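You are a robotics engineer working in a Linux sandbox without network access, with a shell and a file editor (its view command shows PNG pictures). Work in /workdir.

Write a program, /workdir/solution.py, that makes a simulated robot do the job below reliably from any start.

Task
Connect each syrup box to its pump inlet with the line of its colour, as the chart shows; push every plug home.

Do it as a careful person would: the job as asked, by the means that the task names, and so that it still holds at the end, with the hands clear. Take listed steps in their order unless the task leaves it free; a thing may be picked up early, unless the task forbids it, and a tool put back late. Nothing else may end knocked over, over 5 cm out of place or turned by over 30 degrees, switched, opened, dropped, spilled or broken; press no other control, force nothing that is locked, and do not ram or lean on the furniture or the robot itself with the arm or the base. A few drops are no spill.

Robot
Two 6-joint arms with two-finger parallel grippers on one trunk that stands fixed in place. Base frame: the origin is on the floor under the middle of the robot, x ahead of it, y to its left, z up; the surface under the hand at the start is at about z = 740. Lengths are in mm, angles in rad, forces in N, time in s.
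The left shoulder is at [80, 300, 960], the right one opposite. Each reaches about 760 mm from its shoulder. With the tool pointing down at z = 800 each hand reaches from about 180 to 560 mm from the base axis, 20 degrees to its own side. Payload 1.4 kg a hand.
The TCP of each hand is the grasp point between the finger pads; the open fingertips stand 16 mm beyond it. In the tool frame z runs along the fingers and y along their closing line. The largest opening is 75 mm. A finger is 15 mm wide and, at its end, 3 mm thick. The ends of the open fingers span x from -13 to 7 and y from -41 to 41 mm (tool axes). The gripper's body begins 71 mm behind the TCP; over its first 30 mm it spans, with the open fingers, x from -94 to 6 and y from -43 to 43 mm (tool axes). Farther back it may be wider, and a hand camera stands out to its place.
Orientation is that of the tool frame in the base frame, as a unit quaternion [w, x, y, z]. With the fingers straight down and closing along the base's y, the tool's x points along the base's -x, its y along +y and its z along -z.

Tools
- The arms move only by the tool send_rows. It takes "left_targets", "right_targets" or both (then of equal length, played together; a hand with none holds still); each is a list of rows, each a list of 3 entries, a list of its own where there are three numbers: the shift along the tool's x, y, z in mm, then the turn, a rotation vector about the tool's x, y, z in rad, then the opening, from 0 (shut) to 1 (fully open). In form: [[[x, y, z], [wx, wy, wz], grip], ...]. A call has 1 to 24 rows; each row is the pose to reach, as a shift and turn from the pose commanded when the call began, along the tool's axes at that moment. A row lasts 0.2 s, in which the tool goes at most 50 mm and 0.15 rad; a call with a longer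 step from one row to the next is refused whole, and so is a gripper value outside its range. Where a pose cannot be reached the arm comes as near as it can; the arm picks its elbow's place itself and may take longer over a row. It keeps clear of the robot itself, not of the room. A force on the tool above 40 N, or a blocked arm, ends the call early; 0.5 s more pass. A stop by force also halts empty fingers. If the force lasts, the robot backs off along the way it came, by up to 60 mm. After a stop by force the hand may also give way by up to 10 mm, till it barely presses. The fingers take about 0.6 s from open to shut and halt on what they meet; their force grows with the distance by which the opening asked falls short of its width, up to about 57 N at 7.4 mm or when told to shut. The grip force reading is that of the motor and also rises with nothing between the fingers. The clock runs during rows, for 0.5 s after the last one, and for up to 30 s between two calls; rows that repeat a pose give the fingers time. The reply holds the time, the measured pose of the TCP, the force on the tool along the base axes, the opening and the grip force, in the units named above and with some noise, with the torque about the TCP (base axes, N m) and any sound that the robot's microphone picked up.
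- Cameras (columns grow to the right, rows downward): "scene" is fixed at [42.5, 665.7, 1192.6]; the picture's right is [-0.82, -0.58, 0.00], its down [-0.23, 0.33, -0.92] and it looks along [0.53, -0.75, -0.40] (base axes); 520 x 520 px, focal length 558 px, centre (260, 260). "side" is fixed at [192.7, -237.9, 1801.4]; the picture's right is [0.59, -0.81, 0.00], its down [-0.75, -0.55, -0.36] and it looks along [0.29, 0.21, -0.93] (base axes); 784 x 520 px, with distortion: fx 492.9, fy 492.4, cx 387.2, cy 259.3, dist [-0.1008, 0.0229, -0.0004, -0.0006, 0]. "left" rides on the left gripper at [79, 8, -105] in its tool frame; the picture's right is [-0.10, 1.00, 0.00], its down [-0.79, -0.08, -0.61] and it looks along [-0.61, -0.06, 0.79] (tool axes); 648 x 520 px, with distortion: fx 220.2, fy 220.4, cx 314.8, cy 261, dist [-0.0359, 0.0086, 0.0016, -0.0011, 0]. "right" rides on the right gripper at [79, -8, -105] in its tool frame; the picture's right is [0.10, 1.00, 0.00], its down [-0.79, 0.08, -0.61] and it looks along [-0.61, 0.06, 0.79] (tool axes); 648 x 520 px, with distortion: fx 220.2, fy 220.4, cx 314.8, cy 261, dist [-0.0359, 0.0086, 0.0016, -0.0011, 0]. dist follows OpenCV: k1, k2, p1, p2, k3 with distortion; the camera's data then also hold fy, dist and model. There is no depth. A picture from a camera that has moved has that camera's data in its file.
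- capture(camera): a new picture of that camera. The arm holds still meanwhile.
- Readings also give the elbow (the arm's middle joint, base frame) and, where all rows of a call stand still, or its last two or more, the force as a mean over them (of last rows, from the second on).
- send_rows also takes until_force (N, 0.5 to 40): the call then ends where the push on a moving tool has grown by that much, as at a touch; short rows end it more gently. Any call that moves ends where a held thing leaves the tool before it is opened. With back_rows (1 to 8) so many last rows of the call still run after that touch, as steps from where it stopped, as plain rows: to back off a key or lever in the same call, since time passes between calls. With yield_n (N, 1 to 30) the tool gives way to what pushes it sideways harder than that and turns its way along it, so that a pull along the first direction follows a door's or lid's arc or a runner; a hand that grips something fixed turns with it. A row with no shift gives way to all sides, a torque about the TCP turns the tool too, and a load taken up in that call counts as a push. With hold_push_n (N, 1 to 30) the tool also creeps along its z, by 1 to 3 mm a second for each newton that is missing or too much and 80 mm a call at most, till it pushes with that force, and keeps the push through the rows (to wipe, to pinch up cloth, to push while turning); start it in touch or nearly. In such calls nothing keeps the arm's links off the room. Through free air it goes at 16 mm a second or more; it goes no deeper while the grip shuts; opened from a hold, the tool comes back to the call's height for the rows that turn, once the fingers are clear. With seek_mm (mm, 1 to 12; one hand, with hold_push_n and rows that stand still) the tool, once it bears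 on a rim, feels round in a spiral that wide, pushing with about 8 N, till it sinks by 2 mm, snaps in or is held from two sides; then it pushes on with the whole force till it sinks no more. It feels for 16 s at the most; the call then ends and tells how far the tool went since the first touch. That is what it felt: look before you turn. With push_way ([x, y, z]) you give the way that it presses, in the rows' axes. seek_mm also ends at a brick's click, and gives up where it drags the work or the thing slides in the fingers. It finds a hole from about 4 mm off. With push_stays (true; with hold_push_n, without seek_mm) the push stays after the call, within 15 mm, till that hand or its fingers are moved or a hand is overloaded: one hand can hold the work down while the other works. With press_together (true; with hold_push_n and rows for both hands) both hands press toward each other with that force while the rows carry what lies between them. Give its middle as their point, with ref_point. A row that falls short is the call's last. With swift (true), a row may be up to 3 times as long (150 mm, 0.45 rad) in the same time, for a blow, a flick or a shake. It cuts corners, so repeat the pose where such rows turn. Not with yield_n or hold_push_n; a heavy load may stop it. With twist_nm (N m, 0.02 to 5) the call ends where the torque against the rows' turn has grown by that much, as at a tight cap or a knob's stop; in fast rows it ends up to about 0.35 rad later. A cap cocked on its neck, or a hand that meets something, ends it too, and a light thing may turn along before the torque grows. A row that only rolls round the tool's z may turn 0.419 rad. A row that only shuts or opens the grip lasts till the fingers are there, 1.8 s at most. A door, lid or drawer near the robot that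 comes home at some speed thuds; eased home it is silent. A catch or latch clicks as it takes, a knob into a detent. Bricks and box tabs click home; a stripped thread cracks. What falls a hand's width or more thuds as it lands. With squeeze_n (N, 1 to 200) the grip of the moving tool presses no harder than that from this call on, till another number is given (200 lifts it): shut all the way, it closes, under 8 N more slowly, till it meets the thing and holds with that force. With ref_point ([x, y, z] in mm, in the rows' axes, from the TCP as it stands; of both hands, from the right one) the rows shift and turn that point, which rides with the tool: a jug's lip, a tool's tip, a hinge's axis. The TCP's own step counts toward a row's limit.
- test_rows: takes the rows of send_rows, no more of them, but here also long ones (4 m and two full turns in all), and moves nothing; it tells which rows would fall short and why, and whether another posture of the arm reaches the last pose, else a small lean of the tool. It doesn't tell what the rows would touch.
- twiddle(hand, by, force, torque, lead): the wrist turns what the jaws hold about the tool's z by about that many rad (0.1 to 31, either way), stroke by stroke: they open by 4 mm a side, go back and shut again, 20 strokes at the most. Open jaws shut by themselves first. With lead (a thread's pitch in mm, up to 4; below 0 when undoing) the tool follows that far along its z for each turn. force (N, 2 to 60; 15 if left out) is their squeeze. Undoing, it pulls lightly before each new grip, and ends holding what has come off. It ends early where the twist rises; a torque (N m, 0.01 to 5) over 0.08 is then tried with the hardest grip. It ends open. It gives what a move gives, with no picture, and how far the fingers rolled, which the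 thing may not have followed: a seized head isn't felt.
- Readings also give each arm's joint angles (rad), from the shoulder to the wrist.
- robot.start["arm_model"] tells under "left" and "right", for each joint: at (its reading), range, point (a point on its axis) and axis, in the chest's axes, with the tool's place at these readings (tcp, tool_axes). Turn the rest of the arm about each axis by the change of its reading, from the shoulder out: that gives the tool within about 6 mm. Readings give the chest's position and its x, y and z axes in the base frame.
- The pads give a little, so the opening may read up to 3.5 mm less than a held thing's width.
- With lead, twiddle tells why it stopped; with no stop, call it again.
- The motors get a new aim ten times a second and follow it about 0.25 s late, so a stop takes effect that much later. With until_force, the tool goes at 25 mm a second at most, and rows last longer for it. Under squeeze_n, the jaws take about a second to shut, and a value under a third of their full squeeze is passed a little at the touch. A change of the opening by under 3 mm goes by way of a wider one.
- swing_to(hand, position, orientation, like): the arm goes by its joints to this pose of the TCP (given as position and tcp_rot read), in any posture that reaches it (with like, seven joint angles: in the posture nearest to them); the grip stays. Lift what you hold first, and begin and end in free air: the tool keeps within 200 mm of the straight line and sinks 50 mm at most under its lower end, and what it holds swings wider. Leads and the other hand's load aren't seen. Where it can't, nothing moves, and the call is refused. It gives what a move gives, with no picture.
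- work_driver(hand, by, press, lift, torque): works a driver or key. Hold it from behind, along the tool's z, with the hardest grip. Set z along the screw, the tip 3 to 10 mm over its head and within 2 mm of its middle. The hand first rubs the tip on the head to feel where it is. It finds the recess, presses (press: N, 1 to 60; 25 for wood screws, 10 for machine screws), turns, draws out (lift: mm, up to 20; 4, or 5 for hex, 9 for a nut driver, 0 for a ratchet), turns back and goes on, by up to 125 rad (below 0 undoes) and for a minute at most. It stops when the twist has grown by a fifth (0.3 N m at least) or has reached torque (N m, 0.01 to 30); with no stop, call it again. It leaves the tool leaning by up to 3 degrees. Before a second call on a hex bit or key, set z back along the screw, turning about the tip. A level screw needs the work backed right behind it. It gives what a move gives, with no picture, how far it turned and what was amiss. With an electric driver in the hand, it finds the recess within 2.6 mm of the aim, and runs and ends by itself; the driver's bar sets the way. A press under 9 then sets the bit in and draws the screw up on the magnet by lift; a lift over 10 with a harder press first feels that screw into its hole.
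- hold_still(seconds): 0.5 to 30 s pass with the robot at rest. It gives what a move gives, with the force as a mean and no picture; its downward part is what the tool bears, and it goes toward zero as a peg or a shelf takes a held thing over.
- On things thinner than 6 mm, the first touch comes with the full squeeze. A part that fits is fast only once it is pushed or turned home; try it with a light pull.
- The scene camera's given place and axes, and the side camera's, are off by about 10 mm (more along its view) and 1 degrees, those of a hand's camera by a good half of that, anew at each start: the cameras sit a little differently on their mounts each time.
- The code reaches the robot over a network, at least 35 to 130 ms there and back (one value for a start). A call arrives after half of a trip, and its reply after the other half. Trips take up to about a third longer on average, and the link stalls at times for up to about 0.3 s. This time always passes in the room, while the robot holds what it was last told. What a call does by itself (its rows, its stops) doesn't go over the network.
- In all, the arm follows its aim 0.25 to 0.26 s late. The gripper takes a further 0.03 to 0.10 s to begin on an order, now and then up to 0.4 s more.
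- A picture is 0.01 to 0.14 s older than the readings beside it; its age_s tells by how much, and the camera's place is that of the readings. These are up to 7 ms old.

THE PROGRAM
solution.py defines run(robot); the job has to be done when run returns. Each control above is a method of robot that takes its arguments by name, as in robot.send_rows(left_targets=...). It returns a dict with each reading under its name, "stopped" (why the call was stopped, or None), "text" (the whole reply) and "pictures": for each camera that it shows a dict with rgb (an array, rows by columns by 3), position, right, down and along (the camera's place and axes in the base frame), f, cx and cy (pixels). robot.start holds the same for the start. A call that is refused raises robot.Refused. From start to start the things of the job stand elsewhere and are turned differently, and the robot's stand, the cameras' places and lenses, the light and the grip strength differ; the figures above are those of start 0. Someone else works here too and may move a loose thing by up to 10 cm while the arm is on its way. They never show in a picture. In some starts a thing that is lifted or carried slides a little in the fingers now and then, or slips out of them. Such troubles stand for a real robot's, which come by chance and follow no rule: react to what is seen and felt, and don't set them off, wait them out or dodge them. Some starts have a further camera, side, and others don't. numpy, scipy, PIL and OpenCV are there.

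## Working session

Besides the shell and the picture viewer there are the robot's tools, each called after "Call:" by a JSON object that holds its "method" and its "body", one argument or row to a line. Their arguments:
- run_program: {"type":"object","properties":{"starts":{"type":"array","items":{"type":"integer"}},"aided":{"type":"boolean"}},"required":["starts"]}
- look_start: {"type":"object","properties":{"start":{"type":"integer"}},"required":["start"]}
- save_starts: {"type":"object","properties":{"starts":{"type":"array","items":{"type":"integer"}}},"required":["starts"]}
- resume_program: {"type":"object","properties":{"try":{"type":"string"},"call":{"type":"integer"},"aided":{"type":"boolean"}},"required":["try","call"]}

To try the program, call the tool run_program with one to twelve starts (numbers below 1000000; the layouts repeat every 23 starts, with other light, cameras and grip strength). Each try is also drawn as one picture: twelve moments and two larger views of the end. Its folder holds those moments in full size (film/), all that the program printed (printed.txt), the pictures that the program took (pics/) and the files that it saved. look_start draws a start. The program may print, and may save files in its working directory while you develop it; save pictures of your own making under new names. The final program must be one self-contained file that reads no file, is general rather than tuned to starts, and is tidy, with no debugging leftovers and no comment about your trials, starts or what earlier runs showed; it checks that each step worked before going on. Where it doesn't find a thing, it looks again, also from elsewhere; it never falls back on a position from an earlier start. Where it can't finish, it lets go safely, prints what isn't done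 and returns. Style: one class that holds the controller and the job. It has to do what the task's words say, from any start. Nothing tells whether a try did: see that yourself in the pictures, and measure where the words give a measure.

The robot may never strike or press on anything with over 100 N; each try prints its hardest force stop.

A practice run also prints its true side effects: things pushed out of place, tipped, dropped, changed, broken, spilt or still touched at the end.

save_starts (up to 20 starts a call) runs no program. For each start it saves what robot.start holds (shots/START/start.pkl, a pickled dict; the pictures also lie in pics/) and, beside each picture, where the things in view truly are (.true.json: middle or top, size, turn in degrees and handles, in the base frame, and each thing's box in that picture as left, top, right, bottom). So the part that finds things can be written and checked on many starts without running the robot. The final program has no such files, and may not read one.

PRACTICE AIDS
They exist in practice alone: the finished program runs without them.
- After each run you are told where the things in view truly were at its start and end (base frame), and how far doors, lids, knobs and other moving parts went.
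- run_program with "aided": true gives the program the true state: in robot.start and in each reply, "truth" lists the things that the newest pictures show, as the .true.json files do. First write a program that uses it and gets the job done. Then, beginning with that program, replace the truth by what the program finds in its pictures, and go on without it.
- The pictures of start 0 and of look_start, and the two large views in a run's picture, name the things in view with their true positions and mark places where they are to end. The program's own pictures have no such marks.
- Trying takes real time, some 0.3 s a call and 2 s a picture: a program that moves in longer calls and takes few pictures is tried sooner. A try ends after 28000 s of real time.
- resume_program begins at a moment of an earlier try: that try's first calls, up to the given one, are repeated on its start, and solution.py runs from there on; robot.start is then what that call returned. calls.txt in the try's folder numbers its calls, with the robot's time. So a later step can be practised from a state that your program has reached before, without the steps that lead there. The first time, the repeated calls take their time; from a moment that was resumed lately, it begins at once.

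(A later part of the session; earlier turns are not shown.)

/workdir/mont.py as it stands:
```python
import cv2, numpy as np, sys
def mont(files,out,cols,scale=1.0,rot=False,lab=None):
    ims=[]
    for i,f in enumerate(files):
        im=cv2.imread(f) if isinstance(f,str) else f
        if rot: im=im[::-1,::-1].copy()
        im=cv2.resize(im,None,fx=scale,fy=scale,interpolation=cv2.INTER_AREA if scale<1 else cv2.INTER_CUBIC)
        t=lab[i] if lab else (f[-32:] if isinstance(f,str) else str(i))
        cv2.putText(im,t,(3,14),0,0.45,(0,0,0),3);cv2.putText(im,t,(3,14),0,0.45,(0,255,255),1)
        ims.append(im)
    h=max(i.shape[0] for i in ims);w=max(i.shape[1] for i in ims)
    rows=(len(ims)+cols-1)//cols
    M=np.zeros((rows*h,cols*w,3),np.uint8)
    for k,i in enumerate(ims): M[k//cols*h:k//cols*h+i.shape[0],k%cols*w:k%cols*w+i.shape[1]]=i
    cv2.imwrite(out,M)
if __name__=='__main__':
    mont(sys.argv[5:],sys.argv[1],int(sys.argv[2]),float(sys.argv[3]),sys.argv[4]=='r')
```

View /workdir/tmp/a.jpg

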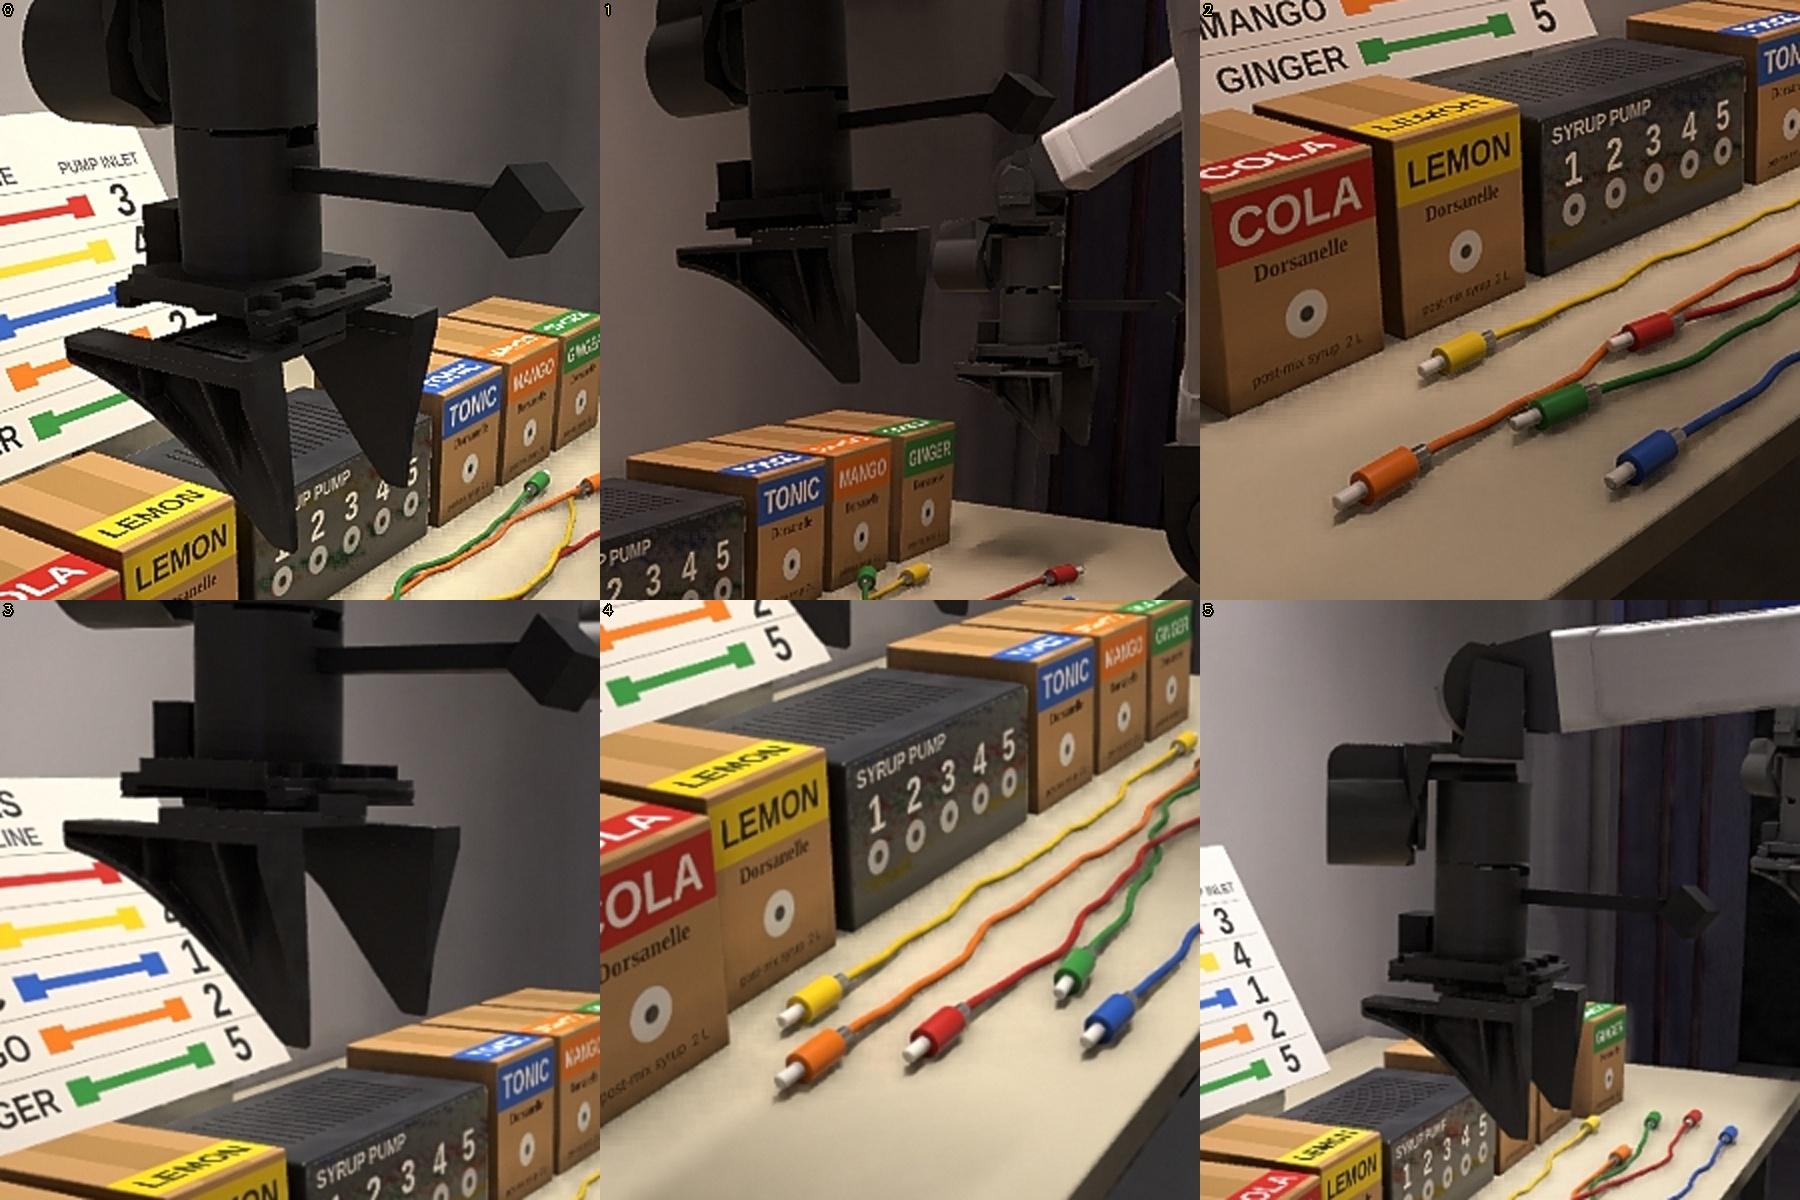

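View /workdir/tmp/b.jpg

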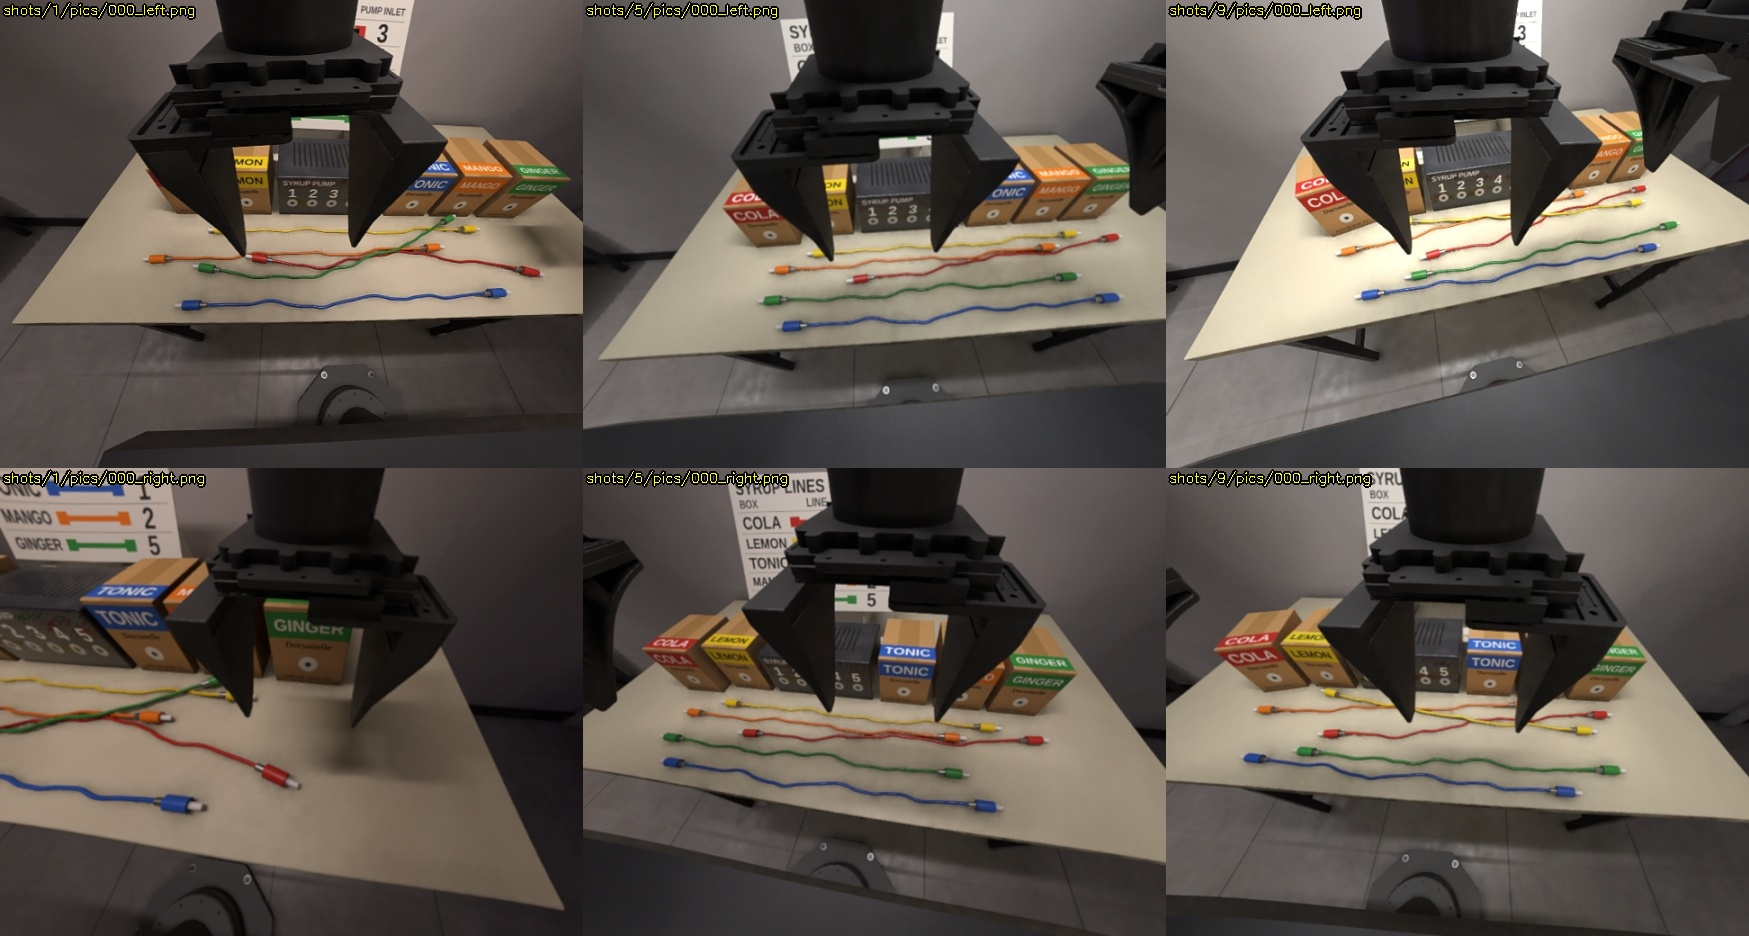

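```bash
cd /workdir && cat > kin.py <<'E'
import numpy as np, pickle
from scipy.spatial.transform import Rotation as Rot
def rodr(a,t):
    K=np.array([[0,-a[2],a[1]],[a[2],0,-a[0]],[-a[1],a[0],0]])
    return np.eye(3)+np.sin(t)*K+(1-np.cos(t))*K@K
class Arm:
    def __init__(s,start,h):
        m=start['arm_model'][h]; idx=[0,1,3,4,5,6]
        s.at=np.array(m['at'])[idx]; s.rng=np.array(m['range'])[idx]
        c=np.array(start['chest position'])
        s.pt=np.array(m['point'])[idx]+c; s.ax=np.array(m['axis'])[idx]; s.ax/=np.linalg.norm(s.ax,axis=1)[:,None]
        s.tcp=np.array(m['tcp'])+c; s.R=np.array(m['tool_axes']).T
    def fk(s,q):
        R=np.eye(3);t=np.zeros(3);P=[];A=[]
        for i in range(6):
            P.append(R@s.pt[i]+t);A.append(R@s.ax[i])
            Q=rodr(s.ax[i],q[i]-s.at[i]); t=t+R@(s.pt[i]-Q@s.pt[i]); R=R@Q
        return R@s.tcp+t,R@s.R,np.array(P),np.array(A)
    def ik(s,p,R,q=None):
        q=np.array([0,0.9,1.6,0.3,1.57,0.]) if q is None else q.copy()
        for it in range(80):
            pp,RR,P,A=s.fk(q)
            e=np.r_[(p-pp)/200,Rot.from_matrix(R@RR.T).as_rotvec()]
            if np.linalg.norm(e)<1e-4:break
            J=np.r_[np.cross(A,pp-P).T/200,A.T]
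            d=np.linalg.solve(J.T@J+0.003*np.eye(6),J.T@e)
            d*=min(1,0.4/np.abs(d).max())
            q=np.clip(q+d,s.rng[:,0],s.rng[:,1])
        return q,np.linalg.norm(e)*200, np.minimum(q-s.rng[:,0],s.rng[:,1]-q)
def tool(head,tilt,roll=0):
    return rodr([0,0,1],head)@rodr([1,0,0],roll)@rodr([0,1,0],-tilt)@np.diag([-1.,1,-1])
E
python3 -c "
from kin import *
np.set_printoptions(precision=2,suppress=True,linewidth=200)
s=pickle.load(open('shots/0/start.pkl','rb'))
a=Arm(s,'left')
print(tool(0,.6))
for tilt in (30,40):
  print('insert tilt',tilt)
  for x in (430,480,535):
    print(x,' '.join('%4d:%s'%(y,(lambda r:'%.2f/%d'%(r[2].min(),r[2].argmin()) if r[1]<1 else 'x%-5d'%r[1])(a.ik(np.array([x,y,795.]),tool(0,np.radians(tilt))))) for y in range(-250,600,50)))
  for head in (90,-90):
   print('pick',head)
   for x in (270,330,400,460,530):
    print(x,' '.join('%4d:%s'%(y,(lambda r:'%.2f/%d'%(r[2].min(),r[2].argmin()) if r[1]<1 else 'x%-5d'%r[1])(a.ik(np.array([x,y,757.]),tool(np.radians(head),np.radians(tilt))))) for y in range(-250,600,50)))
"

```

```text
[[-0.83  0.    0.56]
 [ 0.    1.    0.  ]
 [-0.56  0.   -0.83]]
insert tilt 30
430 -250:x68    -200:x35    -150:0.21/2 -100:0.82/3  -50:1.00/3    0:1.14/3   50:1.23/4  100:1.09/2  150:0.96/2  200:0.87/2  250:0.82/2  300:0.80/2  350:0.82/2  400:0.87/2  450:0.96/2  500:1.09/2  550:1.23/4
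480 -250:x76    -200:x46    -150:x24    -100:0.61/2  -50:0.90/3    0:1.05/3   50:1.17/3  100:1.27/3  150:1.19/2  200:1.10/2  250:1.05/2  300:1.03/2  350:1.05/2  400:1.10/2  450:1.19/2  500:1.27/3  550:1.17/3
535 -250:x112   -200:x80    -150:x50    -100:x22     -50:0.55/2    0:0.90/3   50:1.05/3  100:1.15/3  150:1.23/3  200:1.28/3  250:1.31/3  300:1.32/2  350:1.31/3  400:1.28/3  450:1.23/3  500:1.15/3  550:1.05/3
pick 90
270 -250:x177   -200:x158   -150:x164   -100:x135    -50:x130      0:x119     50:x105    100:x88     150:x66     200:x37     250:0.01/5  300:0.25/5  350:0.44/2  400:0.42/2  450:0.46/2  500:0.55/2  550:0.67/2
330 -250:x168   -200:x147   -150:x131   -100:x134    -50:x110      0:x97      50:x82     100:x64     150:x41     200:x13     250:0.10/5  300:0.30/5  350:0.51/5  400:0.68/2  450:0.71/2  500:0.79/2  550:0.90/2
400 -250:x167   -200:x140   -150:x116   -100:x101    -50:x86       0:x75      50:x60     100:x41     150:x19     200:0.03/5  250:0.18/5  300:0.34/5  350:0.51/5  400:0.67/5  450:0.83/5  500:0.97/5  550:1.09/4
460 -250:x191   -200:x146   -150:x116   -100:x94     -50:x79       0:x83      50:x43     100:x25     150:x4      200:0.09/5  250:0.22/5  300:0.36/5  350:0.50/5  400:0.65/5  450:0.78/5  500:0.91/5  550:1.02/5
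530 -250:x209   -200:x173   -150:x139   -100:x110    -50:x84       0:x61      50:x50     100:x44     150:0.04/5  200:0.15/5  250:0.26/5  300:0.38/5  350:0.50/5  400:0.62/5  450:0.74/5  500:0.78/3  550:0.76/3
pick -90
270 -250:0.81/2 -200:1.06/1 -150:1.22/1 -100:1.22/2  -50:1.01/2    0:0.83/2   50:0.67/2  100:0.55/2  150:0.46/2  200:0.42/2  250:0.44/2  300:0.25/5  350:0.01/5  400:x37     450:x66     500:x88     550:x105  
330 -250:x2     -200:0.93/1 -150:1.11/1 -100:1.23/4  -50:1.20/4    0:1.04/2   50:0.90/2  100:0.79/2  150:0.71/2  200:0.68/2  250:0.51/5  300:0.30/5  350:0.10/5  400:x13     450:x41     500:x64     550:x82   
400 -250:x35    -200:0.21/2 -150:0.92/1 -100:1.08/3  -50:1.15/4    0:1.12/4   50:1.09/4  100:0.97/5  150:0.83/5  200:0.67/5  250:0.51/5  300:0.34/5  350:0.18/5  400:0.03/5  450:x19     500:x41     550:x60   
460 -250:x64    -200:x30    -150:x3     -100:0.84/3  -50:0.95/3    0:1.02/3   50:1.02/5  100:0.91/5  150:0.78/5  200:0.65/5  250:0.50/5  300:0.36/5  350:0.22/5  400:0.09/5  450:x4      500:x25     550:x43   
530 -250:x101   -200:x73    -150:x47    -100:x24     -50:x1        0:0.69/3   50:0.76/3  100:0.78/3  150:0.74/5  200:0.62/5  250:0.50/5  300:0.38/5  350:0.26/5  400:0.15/5  450:0.04/5  500:x44     550:x51   
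insert tilt 40
430 -250:x50    -200:x16    -150:0.83/2 -100:0.99/4  -50:1.02/4    0:1.06/4   50:1.07/2  100:0.91/2  150:0.79/2  200:0.69/2  250:0.63/2  300:0.61/2  350:0.63/2  400:0.69/2  450:0.79/2  500:0.91/2  550:1.07/2
480 -250:x69    -200:x35    -150:0.21/2 -100:0.99/1  -50:1.06/4    0:1.10/4   50:1.15/4  100:1.11/2  150:0.99/2  200:0.90/2  250:0.85/2  300:0.83/2  350:0.85/2  400:0.90/2  450:0.99/2  500:1.11/2  550:1.15/4
535 -250:x87    -200:x55    -150:x25    -100:0.46/2  -50:0.99/1    0:1.13/1   50:1.19/4  100:1.25/4  150:1.25/2  200:1.17/2  250:1.11/2  300:1.10/2  350:1.11/2  400:1.17/2  450:1.25/2  500:1.25/4  550:1.19/4
pick 90
270 -250:x191   -200:x176   -150:x182   -100:x157    -50:x139      0:x135     50:x124    100:x109    150:x91     200:x66     250:x33     300:0.06/5  350:0.35/5  400:0.41/2  450:0.40/2  500:0.45/2  550:0.55/2
330 -250:x183   -200:x163   -150:x148   -100:x140    -50:x141      0:x112     50:x103    100:x87     150:x67     200:x42     250:x9      300:0.15/5  350:0.38/5  400:0.62/5  450:0.66/2  500:0.70/2  550:0.78/2
400 -250:x181   -200:x155   -150:x133   -100:x120    -50:x107      0:x120     50:x81     100:x64     150:x44     200:x19     250:0.05/5  300:0.21/5  350:0.40/5  400:0.59/5  450:0.78/5  500:0.89/4  550:0.93/4
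460 -250:x200   -200:x160   -150:x133   -100:x113    -50:x97       0:x84      50:x60     100:x48     150:x28     200:x5      250:0.11/5  300:0.25/5  350:0.41/5  400:0.58/5  450:0.73/5  500:0.88/4  550:0.91/4
530 -250:x219   -200:x184   -150:x154   -100:x126    -50:x101      0:x80      50:x69     100:x68     150:x56     200:0.04/5  250:0.16/5  300:0.29/5  350:0.42/5  400:0.56/5  450:0.70/5  500:0.83/5  550:0.89/4
pick -90
270 -250:0.99/1 -200:1.15/1 -150:1.22/4 -100:1.04/2  -50:0.85/2    0:0.69/2   50:0.55/2  100:0.45/2  150:0.40/2  200:0.41/2  250:0.35/5  300:0.06/5  350:x33     400:x66     450:x91     500:x109    550:x124  
330 -250:0.86/1 -200:1.05/1 -150:1.15/4 -100:1.11/4  -50:1.05/2    0:0.90/2   50:0.78/2  100:0.70/2  150:0.66/2  200:0.62/5  250:0.38/5  300:0.15/5  350:x9      400:x42     450:x67     500:x87     550:x103  
400 -250:x5     -200:0.86/1 -150:1.03/1 -100:1.05/4  -50:1.01/4    0:0.97/4   50:0.93/4  100:0.89/4  150:0.78/5  200:0.59/5  250:0.40/5  300:0.21/5  350:0.05/5  400:x19     450:x44     500:x64     550:x81   
460 -250:x39    -200:x8     -150:0.81/2 -100:0.98/1  -50:0.98/4    0:0.94/4   50:0.91/4  100:0.88/4  150:0.73/5  200:0.58/5  250:0.41/5  300:0.25/5  350:0.11/5  400:x5      450:x28     500:x48     550:x60   
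530 -250:x75    -200:x48    -150:x24    -100:x2      -50:0.75/2    0:0.91/3   50:0.89/4  100:0.83/5  150:0.70/5  200:0.56/5  250:0.42/5  300:0.29/5  350:0.16/5  400:0.04/5  450:x56     500:x68     550:x69   
```

```bash
cd /workdir && cat > base.py <<'E'
import numpy as np, pickle, time, os
from scipy.spatial.transform import Rotation as Rot
np.set_printoptions(precision=2,suppress=True,linewidth=200)
def rodr(a,t):
    K=np.array([[0,-a[2],a[1]],[a[2],0,-a[0]],[-a[1],a[0],0]])
    return np.eye(3)+np.sin(t)*K+(1-np.cos(t))*K@K
def tool(head,tilt,roll=0):
    head,tilt,roll=np.radians([head,tilt,roll])
    return rodr([0,0,1],head)@rodr([1,0,0],roll)@rodr([0,1,0],-tilt)@np.diag([-1.,1,-1])
class B:
    def __init__(s,robot):
        s.r=robot; s.last=robot.start; s.grip={h:(1.0 if s.last[h+'_opening']>70 else 0.0 if s.last[h+'_grip_force']>10 else s.last[h+'_opening']/75) for h in ('left','right')}; s.n=0
        s.cmd={h:s.pose(h) for h in ('left','right')}
    def pose(s,h):
        q=s.last[h+'_tcp_rot']
        return np.array(s.last[h+'_position'],float),Rot.from_quat([q[1],q[2],q[3],q[0]]).as_matrix()
    def rep(s,h,tag=''):
        p,R=s.pose(h); cp,cR=s.cmd[h]; L=s.last
        print(tag,h,'t=%.1f'%L['clock'],'p',p,'err',p-cp,np.degrees(Rot.from_matrix(R@cR.T).as_rotvec()),'F',L[h+'_force'],'op',L[h+'_opening'],L[h+'_grip_force'],L['stopped'],[ (k,L[k]) for k in L if 'sound' in k])
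    def go(s,h,p=None,R=None,g=None,v=40,hold=0,tag='',**kw):
        p0,R0=s.cmd[h]
        p=p0 if p is None else np.array(p,float); R=R0 if R is None else R
        if g is not None: s.grip[h]=g
        w=Rot.from_matrix(R0.T@R).as_rotvec()
        n=max(1,int(np.ceil(max(np.linalg.norm(p-p0)/v,np.linalg.norm(w)/0.14))))
        P=[(p0+(p-p0)*k/n,R0@Rot.from_rotvec(w*k/n).as_matrix()) for k in range(1,n+1)]+[(p,R)]*hold
        while P:
            a,b=s.cmd[h]
            rows=[[(b.T@(x-a)).tolist(),Rot.from_matrix(b.T@y).as_rotvec().tolist(),s.grip[h]] for x,y in P[:20]]
            s.last={**s.last,**s.r.send_rows(**{h+'_targets':rows},**kw)}
            s.cmd[h]=P[:20][-1]; P=P[20:]
            if s.last['stopped']:
                s.rep(h,tag); s.cmd[h]=s.pose(h); return False
        s.rep(h,tag)
        return True
    def rel(s,h,d,**kw): return s.go(h,s.cmd[h][0]+np.array(d,float),**kw)
    def to(s,h,p,R,n=2,**kw):
        for i in range(n):
            a,b=s.pose(h); c,d=s.cmd[h]
            s.go(h,c+np.array(p)-a,R@b.T@d,**kw)
    def cap(s,c,tag=''):
        t=time.time(); r=s.r.capture(camera=c); s.n+=1
        pickle.dump({**s.last,**r},open('cap%03d.pkl'%s.n,'wb'))
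        print('cap',s.n,c,tag,'%.1fs'%(time.time()-t))
        return r
E
cat base.py > solution.py; cat >> solution.py <<'E'
def run(robot):
    b=B(robot); print(os.getcwd(), [k for k in dir(robot) if not k.startswith('_')])
    h='left'
    b.go(h,[400,290,900],tool(0,40))
    print(b.last['text']); print(list(b.last['pictures']))
    r=b.cap(h); print(r['text'],list(r)); print(r.get('truth'))
    b.to(h,[440,290,810],tool(0,40),3)
    r=b.cap(h); print(r.get('truth'))
    b.cap('scene')
    b.to(h,[480,290,800],tool(0,40),3)
    r=b.cap(h); print(r.get('truth'))
    b.cap('scene')
    for d in [[0,1,0]]*8+[[0,-1,0]]*12+[[0,0,1]]*10+[[0,0,-1]]*14:
        b.rel(h,d,tag=str(d))
    b.to(h,[470,20,800],tool(0,40),3)
    r=b.cap(h); print(r.get('truth'))
    b.go(h,g=0.0,hold=4); b.cap(h)
    b.go(h,g=0.25,hold=4); b.cap(h)
    b.go(h,g=0.5,hold=4); b.cap(h)
    b.go(h,[420,150,1000],tool(0,40),g=1.0)
    r=b.cap(h); print(r.get('truth'))
    b.go(h,[420,300,850],tool(90,38))
    r=b.cap(h); 
    b.to(h,[445,275,790],tool(90,38))
    r=b.cap(h); print(r.get('truth'))
    b.cap('scene')
    print(robot.test_rows(left_targets=[[[0,0,0],[0,0,-1.0],1]]))
E
```

```text
(no output)
```

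Call:
{"method": "run_program", "body": {
  "starts": [0],
  "aided": true
}}

```text
start 0: the program ran to its end; ended at 58 s after 75 calls; force stops 0; side effects: none; picture: runs/002_start0/film.png
truly, at the start (base frame, mm): red line middle [415.0, -178.0, 744.0]; red plug middle [417.0, 124.0, 749.0], turned 179.0 degrees; red plug middle [415.0, -480.0, 749.0], turned 0.0 degrees; yellow line middle [448.0, -157.0, 747.0]; yellow plug middle [480.0, 135.0, 749.0], turned -13.0 degrees; yellow plug middle [472.0, -451.0, 749.0], turned -180.0 degrees; blue line middle [329.0, -71.0, 744.0]; blue plug middle [328.0, 231.0, 749.0], turned 8.0 degrees; blue plug middle [330.0, -373.0, 749.0], turned 3.0 degrees; orange line middle [494.0, -58.0, 744.0]; orange plug middle [497.0, 243.0, 749.0], turned 2.0 degrees; orange plug middle [463.0, -357.0, 749.0], turned -26.0 degrees; green line middle [480.0, -22.0, 745.0]; green plug middle [445.0, 275.0, 749.0], turned -1.0 degrees; green plug middle [512.0, -319.0, 749.0], turned -174.0 degrees; cola syrup box middle [600.0, 290.0, 807.0], turned -90.0 degrees
truly, at the end (base frame, mm): red line middle [415.0, -178.0, 744.0]; red plug middle [417.0, 124.0, 749.0], turned 179.0 degrees; red plug middle [415.0, -480.0, 749.0], turned 0.0 degrees; yellow line middle [448.0, -157.0, 747.0]; yellow plug middle [480.0, 135.0, 749.0], turned -13.0 degrees; yellow plug middle [472.0, -451.0, 749.0], turned -180.0 degrees; blue line middle [329.0, -71.0, 744.0]; blue plug middle [328.0, 231.0, 749.0], turned 8.0 degrees; blue plug middle [330.0, -373.0, 749.0], turned 3.0 degrees; orange line middle [494.0, -58.0, 744.0]; orange plug middle [497.0, 243.0, 749.0], turned 2.0 degrees; orange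 plug middle [463.0, -357.0, 749.0], turned -26.0 degrees; green line middle [480.0, -22.0, 745.0]; green plug middle [445.0, 275.0, 749.0], turned -1.0 degrees; green plug middle [512.0, -319.0, 749.0], turned -174.0 degrees; cola syrup box middle [600.0, 290.0, 807.0], turned -90.0 degrees
st pose from here)', 'truth': [{'name': 'red line', 'centre': [415.0, -178.0, 744.0], 'corners': [[415.0, -453.0, 749.0], [415.0, -453.0, 749.0], [417.0, 97.0, 749.0], [417.0, 97.0, 749.0]], 'top_z': 749.0}, {'name': 'red plug', 'centre': [417.0, 124.0, 749.0], 'size': [18.0, 18.0, 58.0], 'yaw': 179.0, 'tilt': 90, 'foot_top_z': [739.0, 759.0]}, {'name': 'red plug', 'centre': [415.0, -480.0, 749.0], 'size': [18.0, 18.0, 58.0], 'yaw': 0.0, 'tilt': 90, 'foot_top_z': [739.0, 759.0]}, {'name': 'yellow line', 'centre': [448.0, -157.0, 747.0], 'corners': [[472.0, -424.0, 749.0], [472.0, -424.0, 749.0], [475.0, 109.0, 749.0], [475.0, 109.0, 749.0]], 'top_z': 751.0}, {'name': 'yellow plug', 'centre': [480.0, 135.0, 749.0], 'size': [18.0, 18.0, 58.0], 'yaw': -13.0, 'tilt': 90, 'foot_top_z': [737.0, 761.0]}, {'name': 'yellow plug', 'centre': [472.0, -451.0, 749.0], 'size': [18.0, 18.0, 58.0], 'yaw': -180.0, 'tilt': 90, 'foot_top_z': [739.0, 759.0]}, {'name': 'blue line', 'centre': [329.0, -71.0, 744.0], 'corners': [[330.0, -346.0, 749.0], [330.0, -346.0, 749.0], [328.0, 204.0, 749.0], [328.0, 204.0, 749.0]], 'top_z': 749.0}, {'name': 'blue plug', 'centre': [328.0, 231.0, 749.0], 'size': [18.0, 18.0, 58.0], 'yaw': 8.0, 'tilt': 90, 'foot_top_z': [740.0, 758.0]}, {'name': 'blue plug', 'centre': [330.0, -373.0, 749.0], 'size': [18.0, 18.0, 58.0], 'yaw': 3.0, 'tilt': 90, 'foot_top_z': [740.0, 758.0]}, {'name': 'orange line', 'centre': [494.0, -58.0, 744.0], 'corners': [[469.0, -331.0, 750.0], [496.0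, 216.0, 749.0], [496.0, 216.0, 749.0], [469.0, -331.0, 750.0]], 'top_z': 750.0}, {'name': 'orange plug', 'centre': [497.0, 243.0, 749.0], 'size': [18.0, 18.0, 58.0], 'yaw': 2.0, 'tilt': 90, 'foot_top_z': [740.0, 758.0]}, {'name': 'orange plug', 'centre': [463.0, -357.0, 749.0], 'size': [18.0, 18.0, 58.0], 'yaw': -26.0, 'tilt': 89, 'foot_top_z': [739.0, 759.0]}, {'name': 'green line', 'centre': [480.0, -22.0, 745.0], 'corners': [[509.0, -293.0, 749.0], [509.0, -293.0, 749.0], [444.0, 248.0, 749.0], [444.0, 248.0, 749.0]], 'top_z': 749.0}, {'name': 'green plug', 'centre': [445.0, 275.0, 749.0], 'size': [18.0, 18.0, 58.0], 'yaw': -1.0, 'tilt': 90, 'foot_top_z': [739.0, 759.0]}, {'name': 'green plug', 'centre': [512.0, -319.0, 749.0], 'size': [18.0, 18.0, 58.0], 'yaw': -174.0, 'tilt': 90, 'foot_top_z': [739.0, 759.0]}, {'name': 'cola syrup box', 'centre': [600.0, 290.0, 807.0], 'size': [110.0, 150.0, 135.0], 'yaw': -90.0, 'tilt': 0, 'foot_top_z': [740.0, 875.0]}], 'pictures': {}}
```

```bash
cd /workdir; ls runs/002_start0 runs/002_start0/pics; cut -c1-260 runs/002_start0/printed.txt; head -5 runs/002_start0/calls.txt | cut -c1-200
```

```text
runs/002_start0:
calls.txt
cap001.pkl
cap002.pkl
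cap003.pkl
cap004.pkl
cap005.pkl
cap006.pkl
cap007.pkl
cap008.pkl
cap009.pkl
cap010.pkl
cap011.pkl
cap012.pkl
cap013.pkl
film
film.png
pics
printed.txt
solution.py

runs/002_start0/pics:
000_left.json
000_left.png
000_right.json
000_right.png
000_scene.json
000_scene.png
000_side.json
000_side.png
002_left.json
002_left.png
006_left.json
006_left.png
007_scene.json
007_scene.png
011_left.json
011_left.png
012_scene.json
012_scene.png
067_left.json
067_left.png
069_left.json
069_left.png
071_left.json
071_left.png
074_left.json
074_left.png
076_left.json
076_left.png
079_left.json
079_left.png
082_left.json
082_left.png
083_scene.json
083_scene.png
/workdir/runs/002_start0 ['Refused', 'start']
 left t=1.6 p [385.3 290.5 892.4] err [-14.7   0.5  -7.6] [-0.01  4.83 -0.98] F [1.3, 1.2, 0.2] op 75.0 0.0 None []
clock: 1.6
left_position: [385.3, 290.5, 892.4]
left_tcp_rot: [0.302, 0.008, 0.953, -0.003]
left_force: [1.3, 1.2, 0.2]
left_wrist_torque: [0.03, 0.01, -0.07]
left_opening: 75.0
left_grip_force: 0.0
left_joint angles: [0.031, -0.093, 0.0, 2.349, 0.272, 1.58, 0.012]
left_elbow: [53.8, 299.5, 1225.5]
right_position: [301.4, -253.9, 1017.2]
right_tcp_rot: [-0.002, -0.003, 1.0, 0.007]
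right_force: [-0.1, -0.1, 0.7]
right_wrist_torque: [0.01, 0.0, -0.02]
right_opening: 75.1
right_grip_force: 0.1
right_joint angles: [0.154, 0.073, 0.0, 1.602, 1.468, 1.557, 0.148]
right_elbow: [97.1, -293.4, 1221.8]
left joints allow a turn about the tool's z of: [2.094, -2.094]
chest position: [0.0, -0.0, 959.9]
chest axes: [[1.0, 0.0, 0.0], [0.0, 1.0, 0.0], [0.0, 0.0, 1.0]]
[]
cap 1 left  2.2s
taken ['stopped', 'text', 'taken', 'truth', 'pictures']
[{'name': 'red line', 'centre': [415.0, -178.0, 744.0], 'corners': [[415.0, -453.0, 749.0], [415.0, -453.0, 749.0], [417.0, 97.0, 749.0], [417.0, 97.0, 749.0]], 'top_z': 749.0}, {'name': 'red plug', 'centre': [417.0, 124.0, 749.0], 'size': [18.0, 18.0, 58.0], 
 left t=2.8 p [446.4 290.8 816.7] err [-8.3  1.3 -0.9] [ 0.18  2.38 -0.79] F [1.2, 0.0, 0.5] op 75.0 0.0 None []
 left t=3.6 p [452.5 290.6 817.8] err [4.2 1.9 6.9] [ 0.25 -1.52 -0.65] F [-1.5, -0.4, 0.9] op 75.0 0.1 None []
 left t=4.4 p [439.1 290.2 809.4] err [3.3 2.1 6.3] [ 0.27 -1.76 -0.51] F [-3.1, 1.5, 0.5] op 75.0 0.1 None []
cap 2 left  1.8s
[{'name': 'red line', 'centre': [415.0, -178.0, 744.0], 'corners': [[415.0, -453.0, 749.0], [415.0, -453.0, 749.0], [417.0, 97.0, 749.0], [417.0, 97.0, 749.0]], 'top_z': 749.0}, {'name': 'red plug', 'centre': [417.0, 124.0, 749.0], 'size': [18.0, 18.0, 58.0], 
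cap 3 scene  1.4s
 left t=5.5 p [478.1 288.8 799.8] err [1.4 0.9 6.1] [ 0.33 -1.64 -0.37] F [-1.2, 0.7, 1.6] op 75.0 0.2 None []
 left t=6.4 p [477.1 289.5 797.6] err [-1.5  0.4  3.7] [ 0.36 -0.9  -0.11] F [-2.4, 0.3, 0.7] op 75.0 0.0 None []
 left t=7.2 p [480.1 289.9 799.9] err [-1.4  0.3  3.6] [ 0.39 -0.63  0.15] F [-2.4, 0.2, 0.1] op 75.0 0.0 None []
cap 4 left  1.7s
[{'name': 'red line', 'centre': [415.0, -178.0, 744.0], 'corners': [[415.0, -453.0, 749.0], [415.0, -453.0, 749.0], [417.0, 97.0, 749.0], [417.0, 97.0, 749.0]], 'top_z': 749.0}, {'name': 'red plug', 'centre': [417.0, 124.0, 749.0], 'size': [18.0, 18.0, 58.0], 
cap 5 scene  1.0s
[0, 1, 0] left t=8.1 p [480.2 290.5 799.9] err [-1.3 -0.1  3.6] [ 0.35 -0.63  0.25] F [-1.5, 0.5, 1.0] op 75.0 0.0 None []
[0, 1, 0] left t=8.9 p [480.3 290.7 800. ] err [-1.2 -0.9  3.7] [ 0.35 -0.63  0.25] F [-2.3, 0.2, 0.4] op 75.0 0.1 None []
[0, 1, 0] left t=9.8 p [480.4 291.3 799.9] err [-1.1 -1.3  3.6] [ 0.35 -0.63  0.25] F [-2.7, -1.1, 0.2] op 75.0 0.0 None []
[0, 1, 0] left t=10.6 p [480.6 291.9 800. ] err [-0.9 -1.7  3.7] [ 0.42 -0.63  0.4 ] F [-2.3, 0.2, 0.0] op 75.0 0.1 None []
[0, 1, 0] left t=11.4 p [480.8 293.  800. ] err [-0.7 -1.6  3.7] [ 0.38 -0.63  0.51] F [-2.0, 0.0, 0.8] op 75.0 0.0 None []
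[0, 1, 0] left t=12.1 p [480.7 293.4 800. ] err [-0.8 -2.2  3.7] [ 0.38 -0.63  0.51] F [-1.4, -0.6, 0.8] op 75.0 0.0 None []
[0, 1, 0] left t=12.9 p [480.8 294.6 800.1] err [-0.7 -2.   3.8] [ 0.3  -0.53  0.72] F [-3.3, -0.6, 0.4] op 75.0 0.0 None []
[0, 1, 0] left t=13.7 p [480.8 295.7 799.9] err [-0.7 -1.9  3.6] [ 0.3  -0.53  0.72] F [-2.2, -1.2, 0.2] op 75.0 0.2 None []
[0, -1, 0] left t=14.4 p [480.9 295.8 799.9] err [-0.6 -0.8  3.6] [ 0.27 -0.63  0.83] F [-2.8, -0.1, 0.9] op 75.0 0.1 None []
[0, -1, 0] left t=15.2 p [480.9 295.5 799.9] err [-0.6 -0.1  3.6] [ 0.27 -0.63  0.83] F [-2.6, -0.1, 0.2] op 75.0 0.1 None []
[0, -1, 0] left t=15.9 p [481.2 294.7 799.9] err [-0.3  0.1  3.6] [ 0.3  -0.63  0.72] F [-1.7, 0.4, 1.1] op 75.0 0.1 None []
[0, -1, 0] left t=16.7 p [481.2 294.7 800. ] err [-0.3  1.1  3.7] [ 0.3  -0.67  0.73] F [-0.7, -0.4, 1.0] op 75.0 0.0 None []
[0, -1, 0] left t=17.5 p [481.2 294.  800.1] err [-0.3  1.4  3.8] [ 0.34 -0.67  0.62] F [-0.7, 0.0, 0.9] op 75.0 0.0 None []
[0, -1, 0] left t=18.2 p [481.2 293.7 800.1] err [-0.3  2.1  3.8] [ 0.27 -0.67  0.47] F [-1.4, 0.2, 0.5] op 75.0 0.1 None []
[0, -1, 0] left t=19.0 p [481.1 293.5 800.1] err [-0.4  2.9  3.8] [ 0.27 -0.67  0.47] F [-1.6, 0.1, 0.9] op 75.0 0.0 None []
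[0, -1, 0] left t=19.8 p [481.2 292.5 800.2] err [-0.3  2.9  3.9] [ 0.27 -0.67  0.47] F [-1.3, 0.0, 0.3] op 75.0 0.1 None []
[0, -1, 0] left t=20.5 p [481.3 292.1 800.2] err [-0.2  3.5  3.9] [ 0.27 -0.67  0.47] F [-1.2, 1.1, 0.2] op 75.0 0.1 None []
[0, -1, 0] left t=21.3 p [481.4 291.2 800.2] err [-0.1  3.6  3.9] [ 0.31 -0.67  0.36] F [-2.4, -0.1, 0.9] op 75.0 0.0 None []
[0, -1, 0] left t=22.1 p [481.5 289.9 800.1] err [0.  3.3 3.8] [ 0.28 -0.67  0.11] F [-1.6, 1.1, 0.9] op 75.0 0.0 None []
[0, -1, 0] left t=22.8 p [481.5 289.4 800.1] err [0.  3.8 3.8] [ 0.32 -0.67  0.  ] F [-1.6, 0.7, 1.0] op 75.0 0.1 None []
[0, 0, 1] left t=23.6 p [481.7 288.4 800.4] err [0.2 2.8 3.1] [ 0.21 -0.67 -0.04] F [-2.2, 0.4, 0.5] op 75.0 0.0 None []
[0, 0, 1] left t=24.4 p [481.4 287.5 800.4] err [-0.1  1.9  2.1] [ 0.25 -0.67 -0.15] F [-2.5, 0.5, 0.9] op 75.0 0.0 None []
[0, 0, 1] left t=25.1 p [480.5 287.7 799.8] err [-1.   2.1  0.5] [ 0.25 -0.42 -0.15] F [-1.8, 0.0, 0.3] op 75.0 0.0 None []
[0, 0, 1] left t=25.9 p [480.  287.7 799.6] err [-1.5  2.1 -0.7] [ 0.25 -0.31 -0.15] F [-0.8, 1.4, 0.6] op 75.0 0.0 None []
[0, 0, 1] left t=26.7 p [479.4 287.6 799.5] err [-2.1  2.  -1.8] [ 0.25 -0.06 -0.15] F [-0.9, 0.3, 0.5] op 75.0 0.0 None []
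[0, 0, 1] left t=27.4 p [478.9 287.5 799.4] err [-2.6  1.9 -2.9] [ 0.25 -0.06 -0.15] F [-1.1, 0.3, -0.5] op 75.0 0.0 None []
[0, 0, 1] left t=28.2 p [478.5 287.4 799.2] err [-3.   1.8 -4.1] [ 0.25  0.09 -0.15] F [-1.2, -0.2, -0.3] op 75.0 0.0 None []
[0, 0, 1] left t=29.0 p [477.4 287.6 798.6] err [-4.1  2.  -5.7] [ 0.25  0.45 -0.15] F [-1.5, 0.1, -0.5] op 75.0 0.1 None []
[0, 0, 1] left t=29.7 p [476.5 287.4 798.1] err [-5.   1.8 -7.2] [ 0.25  0.81 -0.15] F [-0.7, 0.5, -1.4] op 75.0 0.0 None []
[0, 0, 1] left t=30.5 p [475.6 287.4 798. ] err [-5.9  1.8 -8.3] [ 0.25  1.03 -0.15] F [-1.1, -0.5, -1.4] op 75.0 0.0 None []
[0, 0, -1] left t=31.3 p [475.6 287.3 798.1] err [-5.9  1.7 -7.2] [ 0.25  1.03 -0.15] F [-1.6, -0.5, -0.4] op 75.0 0.1 None []
[0, 0, -1] left t=32.0 p [475.7 287.3 798.1] err [-5.8  1.7 -6.2] [ 0.25  0.92 -0.15] F [-0.4, 0.6, -1.7] op 75.0 0.0 None []
[0, 0, -1] left t=32.8 p [475.8 287.3 798.1] err [-5.7  1.7 -5.2] [ 0.25  0.92 -0.15] F [-0.7, 1.0, -0.7] op 75.0 0.0 None []
[0, 0, -1] left t=33.6 p [475.8 287.3 798.1] err [-5.7  1.7 -4.2] [ 0.25  0.92 -0.15] F [-0.8, -0.2, -0.9] op 75.0 0.0 None []
[0, 0, -1] left t=34.3 p [475.9 287.3 798.1] err [-5.6  1.7 -3.2] [ 0.25  0.92 -0.15] F [-0.5, 0.1, 0.1] op 75.0 0.1 None []
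[0, 0, -1] left t=35.1 p [475.9 287.2 798. ] err [-5.6  1.6 -2.3] [ 0.25  0.92 -0.15] F [-1.5, 0.6, -0.1] op 75.0 0.0 None []
[0, 0, -1] left t=35.9 p [476.  287.4 797.9] err [-5.5  1.8 -1.4] [ 0.25  0.92 -0.15] F [-2.2, -0.2, 0.1] op 75.0 0.0 None []
[0, 0, -1] left t=36.6 p [476.1 287.1 797.9] err [-5.4  1.5 -0.4] [ 0.25  0.92 -0.15] F [-0.1, 0.2, 1.1] op 75.0 0.2 None []
[0, 0, -1] left t=37.4 p [477.  287.1 798.1] err [-4.5  1.5  0.8] [ 0.25  0.67 -0.15] F [-1.3, 0.2, -0.4] op 75.0 0.0 None []
[0, 0, -1] left t=38.2 p [477.4 287.  798.3] err [-4.1  1.4  2. ] [ 0.25  0.56 -0.15] F [-1.0, 0.7, 1.2] op 75.0 0.1 None []
[0, 0, -1] left t=38.9 p [477.8 287.  798.5] err [-3.7  1.4  3.2] [ 0.25  0.3  -0.15] F [-0.2, 1.1, 0.5] op 75.0 0.0 None []
[0, 0, -1] left t=39.7 p [479.4 287.1 799.2] err [-2.1  1.5  4.9] [ 0.29  0.09 -0.26] F [-1.4, -0.2, 0.5] op 75.0 0.1 None []
[0, 0, -1] left t=40.5 p [479.9 287.1 798.4] err [-1.6  1.5  5.1] [ 0.25 -0.06 -0.15] F [-1.3, 1.6, 0.6] op 75.0 0.1 None []
[0, 0, -1] left t=41.2 p [480.5 286.8 798.4] err [-1.   1.2  6.1] [ 0.25 -0.06 -0.15] F [-1.5, 0.0, 1.5] op 75.0 0.0 None []
 left t=43.2 p [472.6  10.7 804.4] err [ 1.6 -8.1 10.5] [-1.93 -1.18 -2.52] F [-1.5, 1.3, -0.1] op 75.0 0.0 None []
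 left t=44.0 p [467.3  22.3 797.4] err [-1.1 -5.8  7.9] [-1.31 -0.31 -1.92] F [-2.8, 3.0, 0.1] op 75.0 0.1 None []
 left t=44.7 p [467.   24.3 797.4] err [-4.1 -1.5  5.3] [-0.24  0.53 -0.82] F [-0.8, 1.1, 0.9] op 75.0 0.0 None []
cap 6 left  2.3s
[{'name': 'red line', 'centre': [415.0, -178.0, 744.0], 'corners': [[415.0, -453.0, 749.0], [415.0, -453.0, 749.0], [417.0, 97.0, 749.0], [417.0, 97.0, 749.0]], 'top_z': 749.0}, {'name': 'red plug', 'centre': [417.0, 124.0, 749.0], 'size': [18.0, 18.0, 58.0], 
 left t=47.0 p [467.2  24.3 797.4] err [-3.9 -1.5  5.3] [-0.24  0.53 -0.82] F [-1.6, 1.4, 1.0] op 0.2 44.0 None []
cap 7 left  1.5s
 left t=48.8 p [467.3  24.3 797.5] err [-3.8 -1.5  5.4] [-0.24  0.53 -0.82] F [-1.3, 0.1, 0.7] op 19.1 0.0 None []
cap 8 left  1.6s
 left t=50.6 p [467.4  24.3 797.5] err [-3.7 -1.5  5.4] [-0.24  0.53 -0.82] F [-0.9, 1.1, 0.2] op 37.0 0.0 None []
cap 9 left  2.0s
 left t=52.7 p [423.9 148.1 991.3] err [ 3.9 -1.9 -8.7] [-0.19 -0.6   1.52] F [-0.6, 0.1, -1.4] op 74.9 0.0 None []
cap 10 left  1.6s
[{'name': 'red line', 'centre': [415.0, -178.0, 744.0], 'corners': [[415.0, -453.0, 749.0], [415.0, -453.0, 749.0], [417.0, 97.0, 749.0], [417.0, 97.0, 749.0]], 'top_z': 749.0}, {'name': 'red plug', 'centre': [417.0, 124.0, 749.0], 'size': [18.0, 18.0, 58.0], 
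 left t=55.7 p [417.  297.3 850.2] err [-3.  -2.7  0.2] [-0.44  0.51 -2.23] F [-2.3, 1.2, 0.0] op 74.9 0.1 None []
cap 11 left  3.3s
 left t=56.8 p [438.2 280.  792.4] err [-9.8  2.3  2.6] [ 0.02  1.71 -1.21] F [-2.7, 1.7, 0.0] op 74.9 0.0 None []
 left t=57.6 p [450.4 275.  794.5] err [-4.4  2.3  7.1] [0.12 0.46 0.15] F [-1.8, 0.6, 0.0] op 74.9 0.1 None []
cap 12 left  1.6s
[{'name': 'red line', 'centre': [415.0, -178.0, 744.0], 'corners': [[415.0, -453.0, 749.0], [415.0, -453.0, 749.0], [417.0, 97.0, 749.0], [417.0, 97.0, 749.0]], 'top_z': 749.0}, {'name': 'red plug', 'centre': [417.0, 124.0, 749.0], 'size': [18.0, 18.0, 58.0], 
cap 13 scene  1.0s
{'stopped': None, 'text': 'left hand would fall short: row 1 (row 1: joint 6 at its end (1 is at the shoulder); short by 1.0 mm and 0.838 rad; no clear posture reaches the last pose from here)', 'left hand would fall short': 'row 1 (row 1: joint 6 at its end (
1 1.6 s send_rows
2 1.6 s capture
3 2.8 s send_rows
4 3.6 s send_rows
5 4.4 s send_rows
```

```bash
cd /workdir && python3 mont.py tmp/a.jpg 3 1 r runs/002_start0/pics/{002,006,011,067,069,071,076,079,082}_left.png; python3 mont.py tmp/b.jpg 3 1 n runs/002_start0/pics/{007,012,083}_scene.png
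```

```text
(no output)
```

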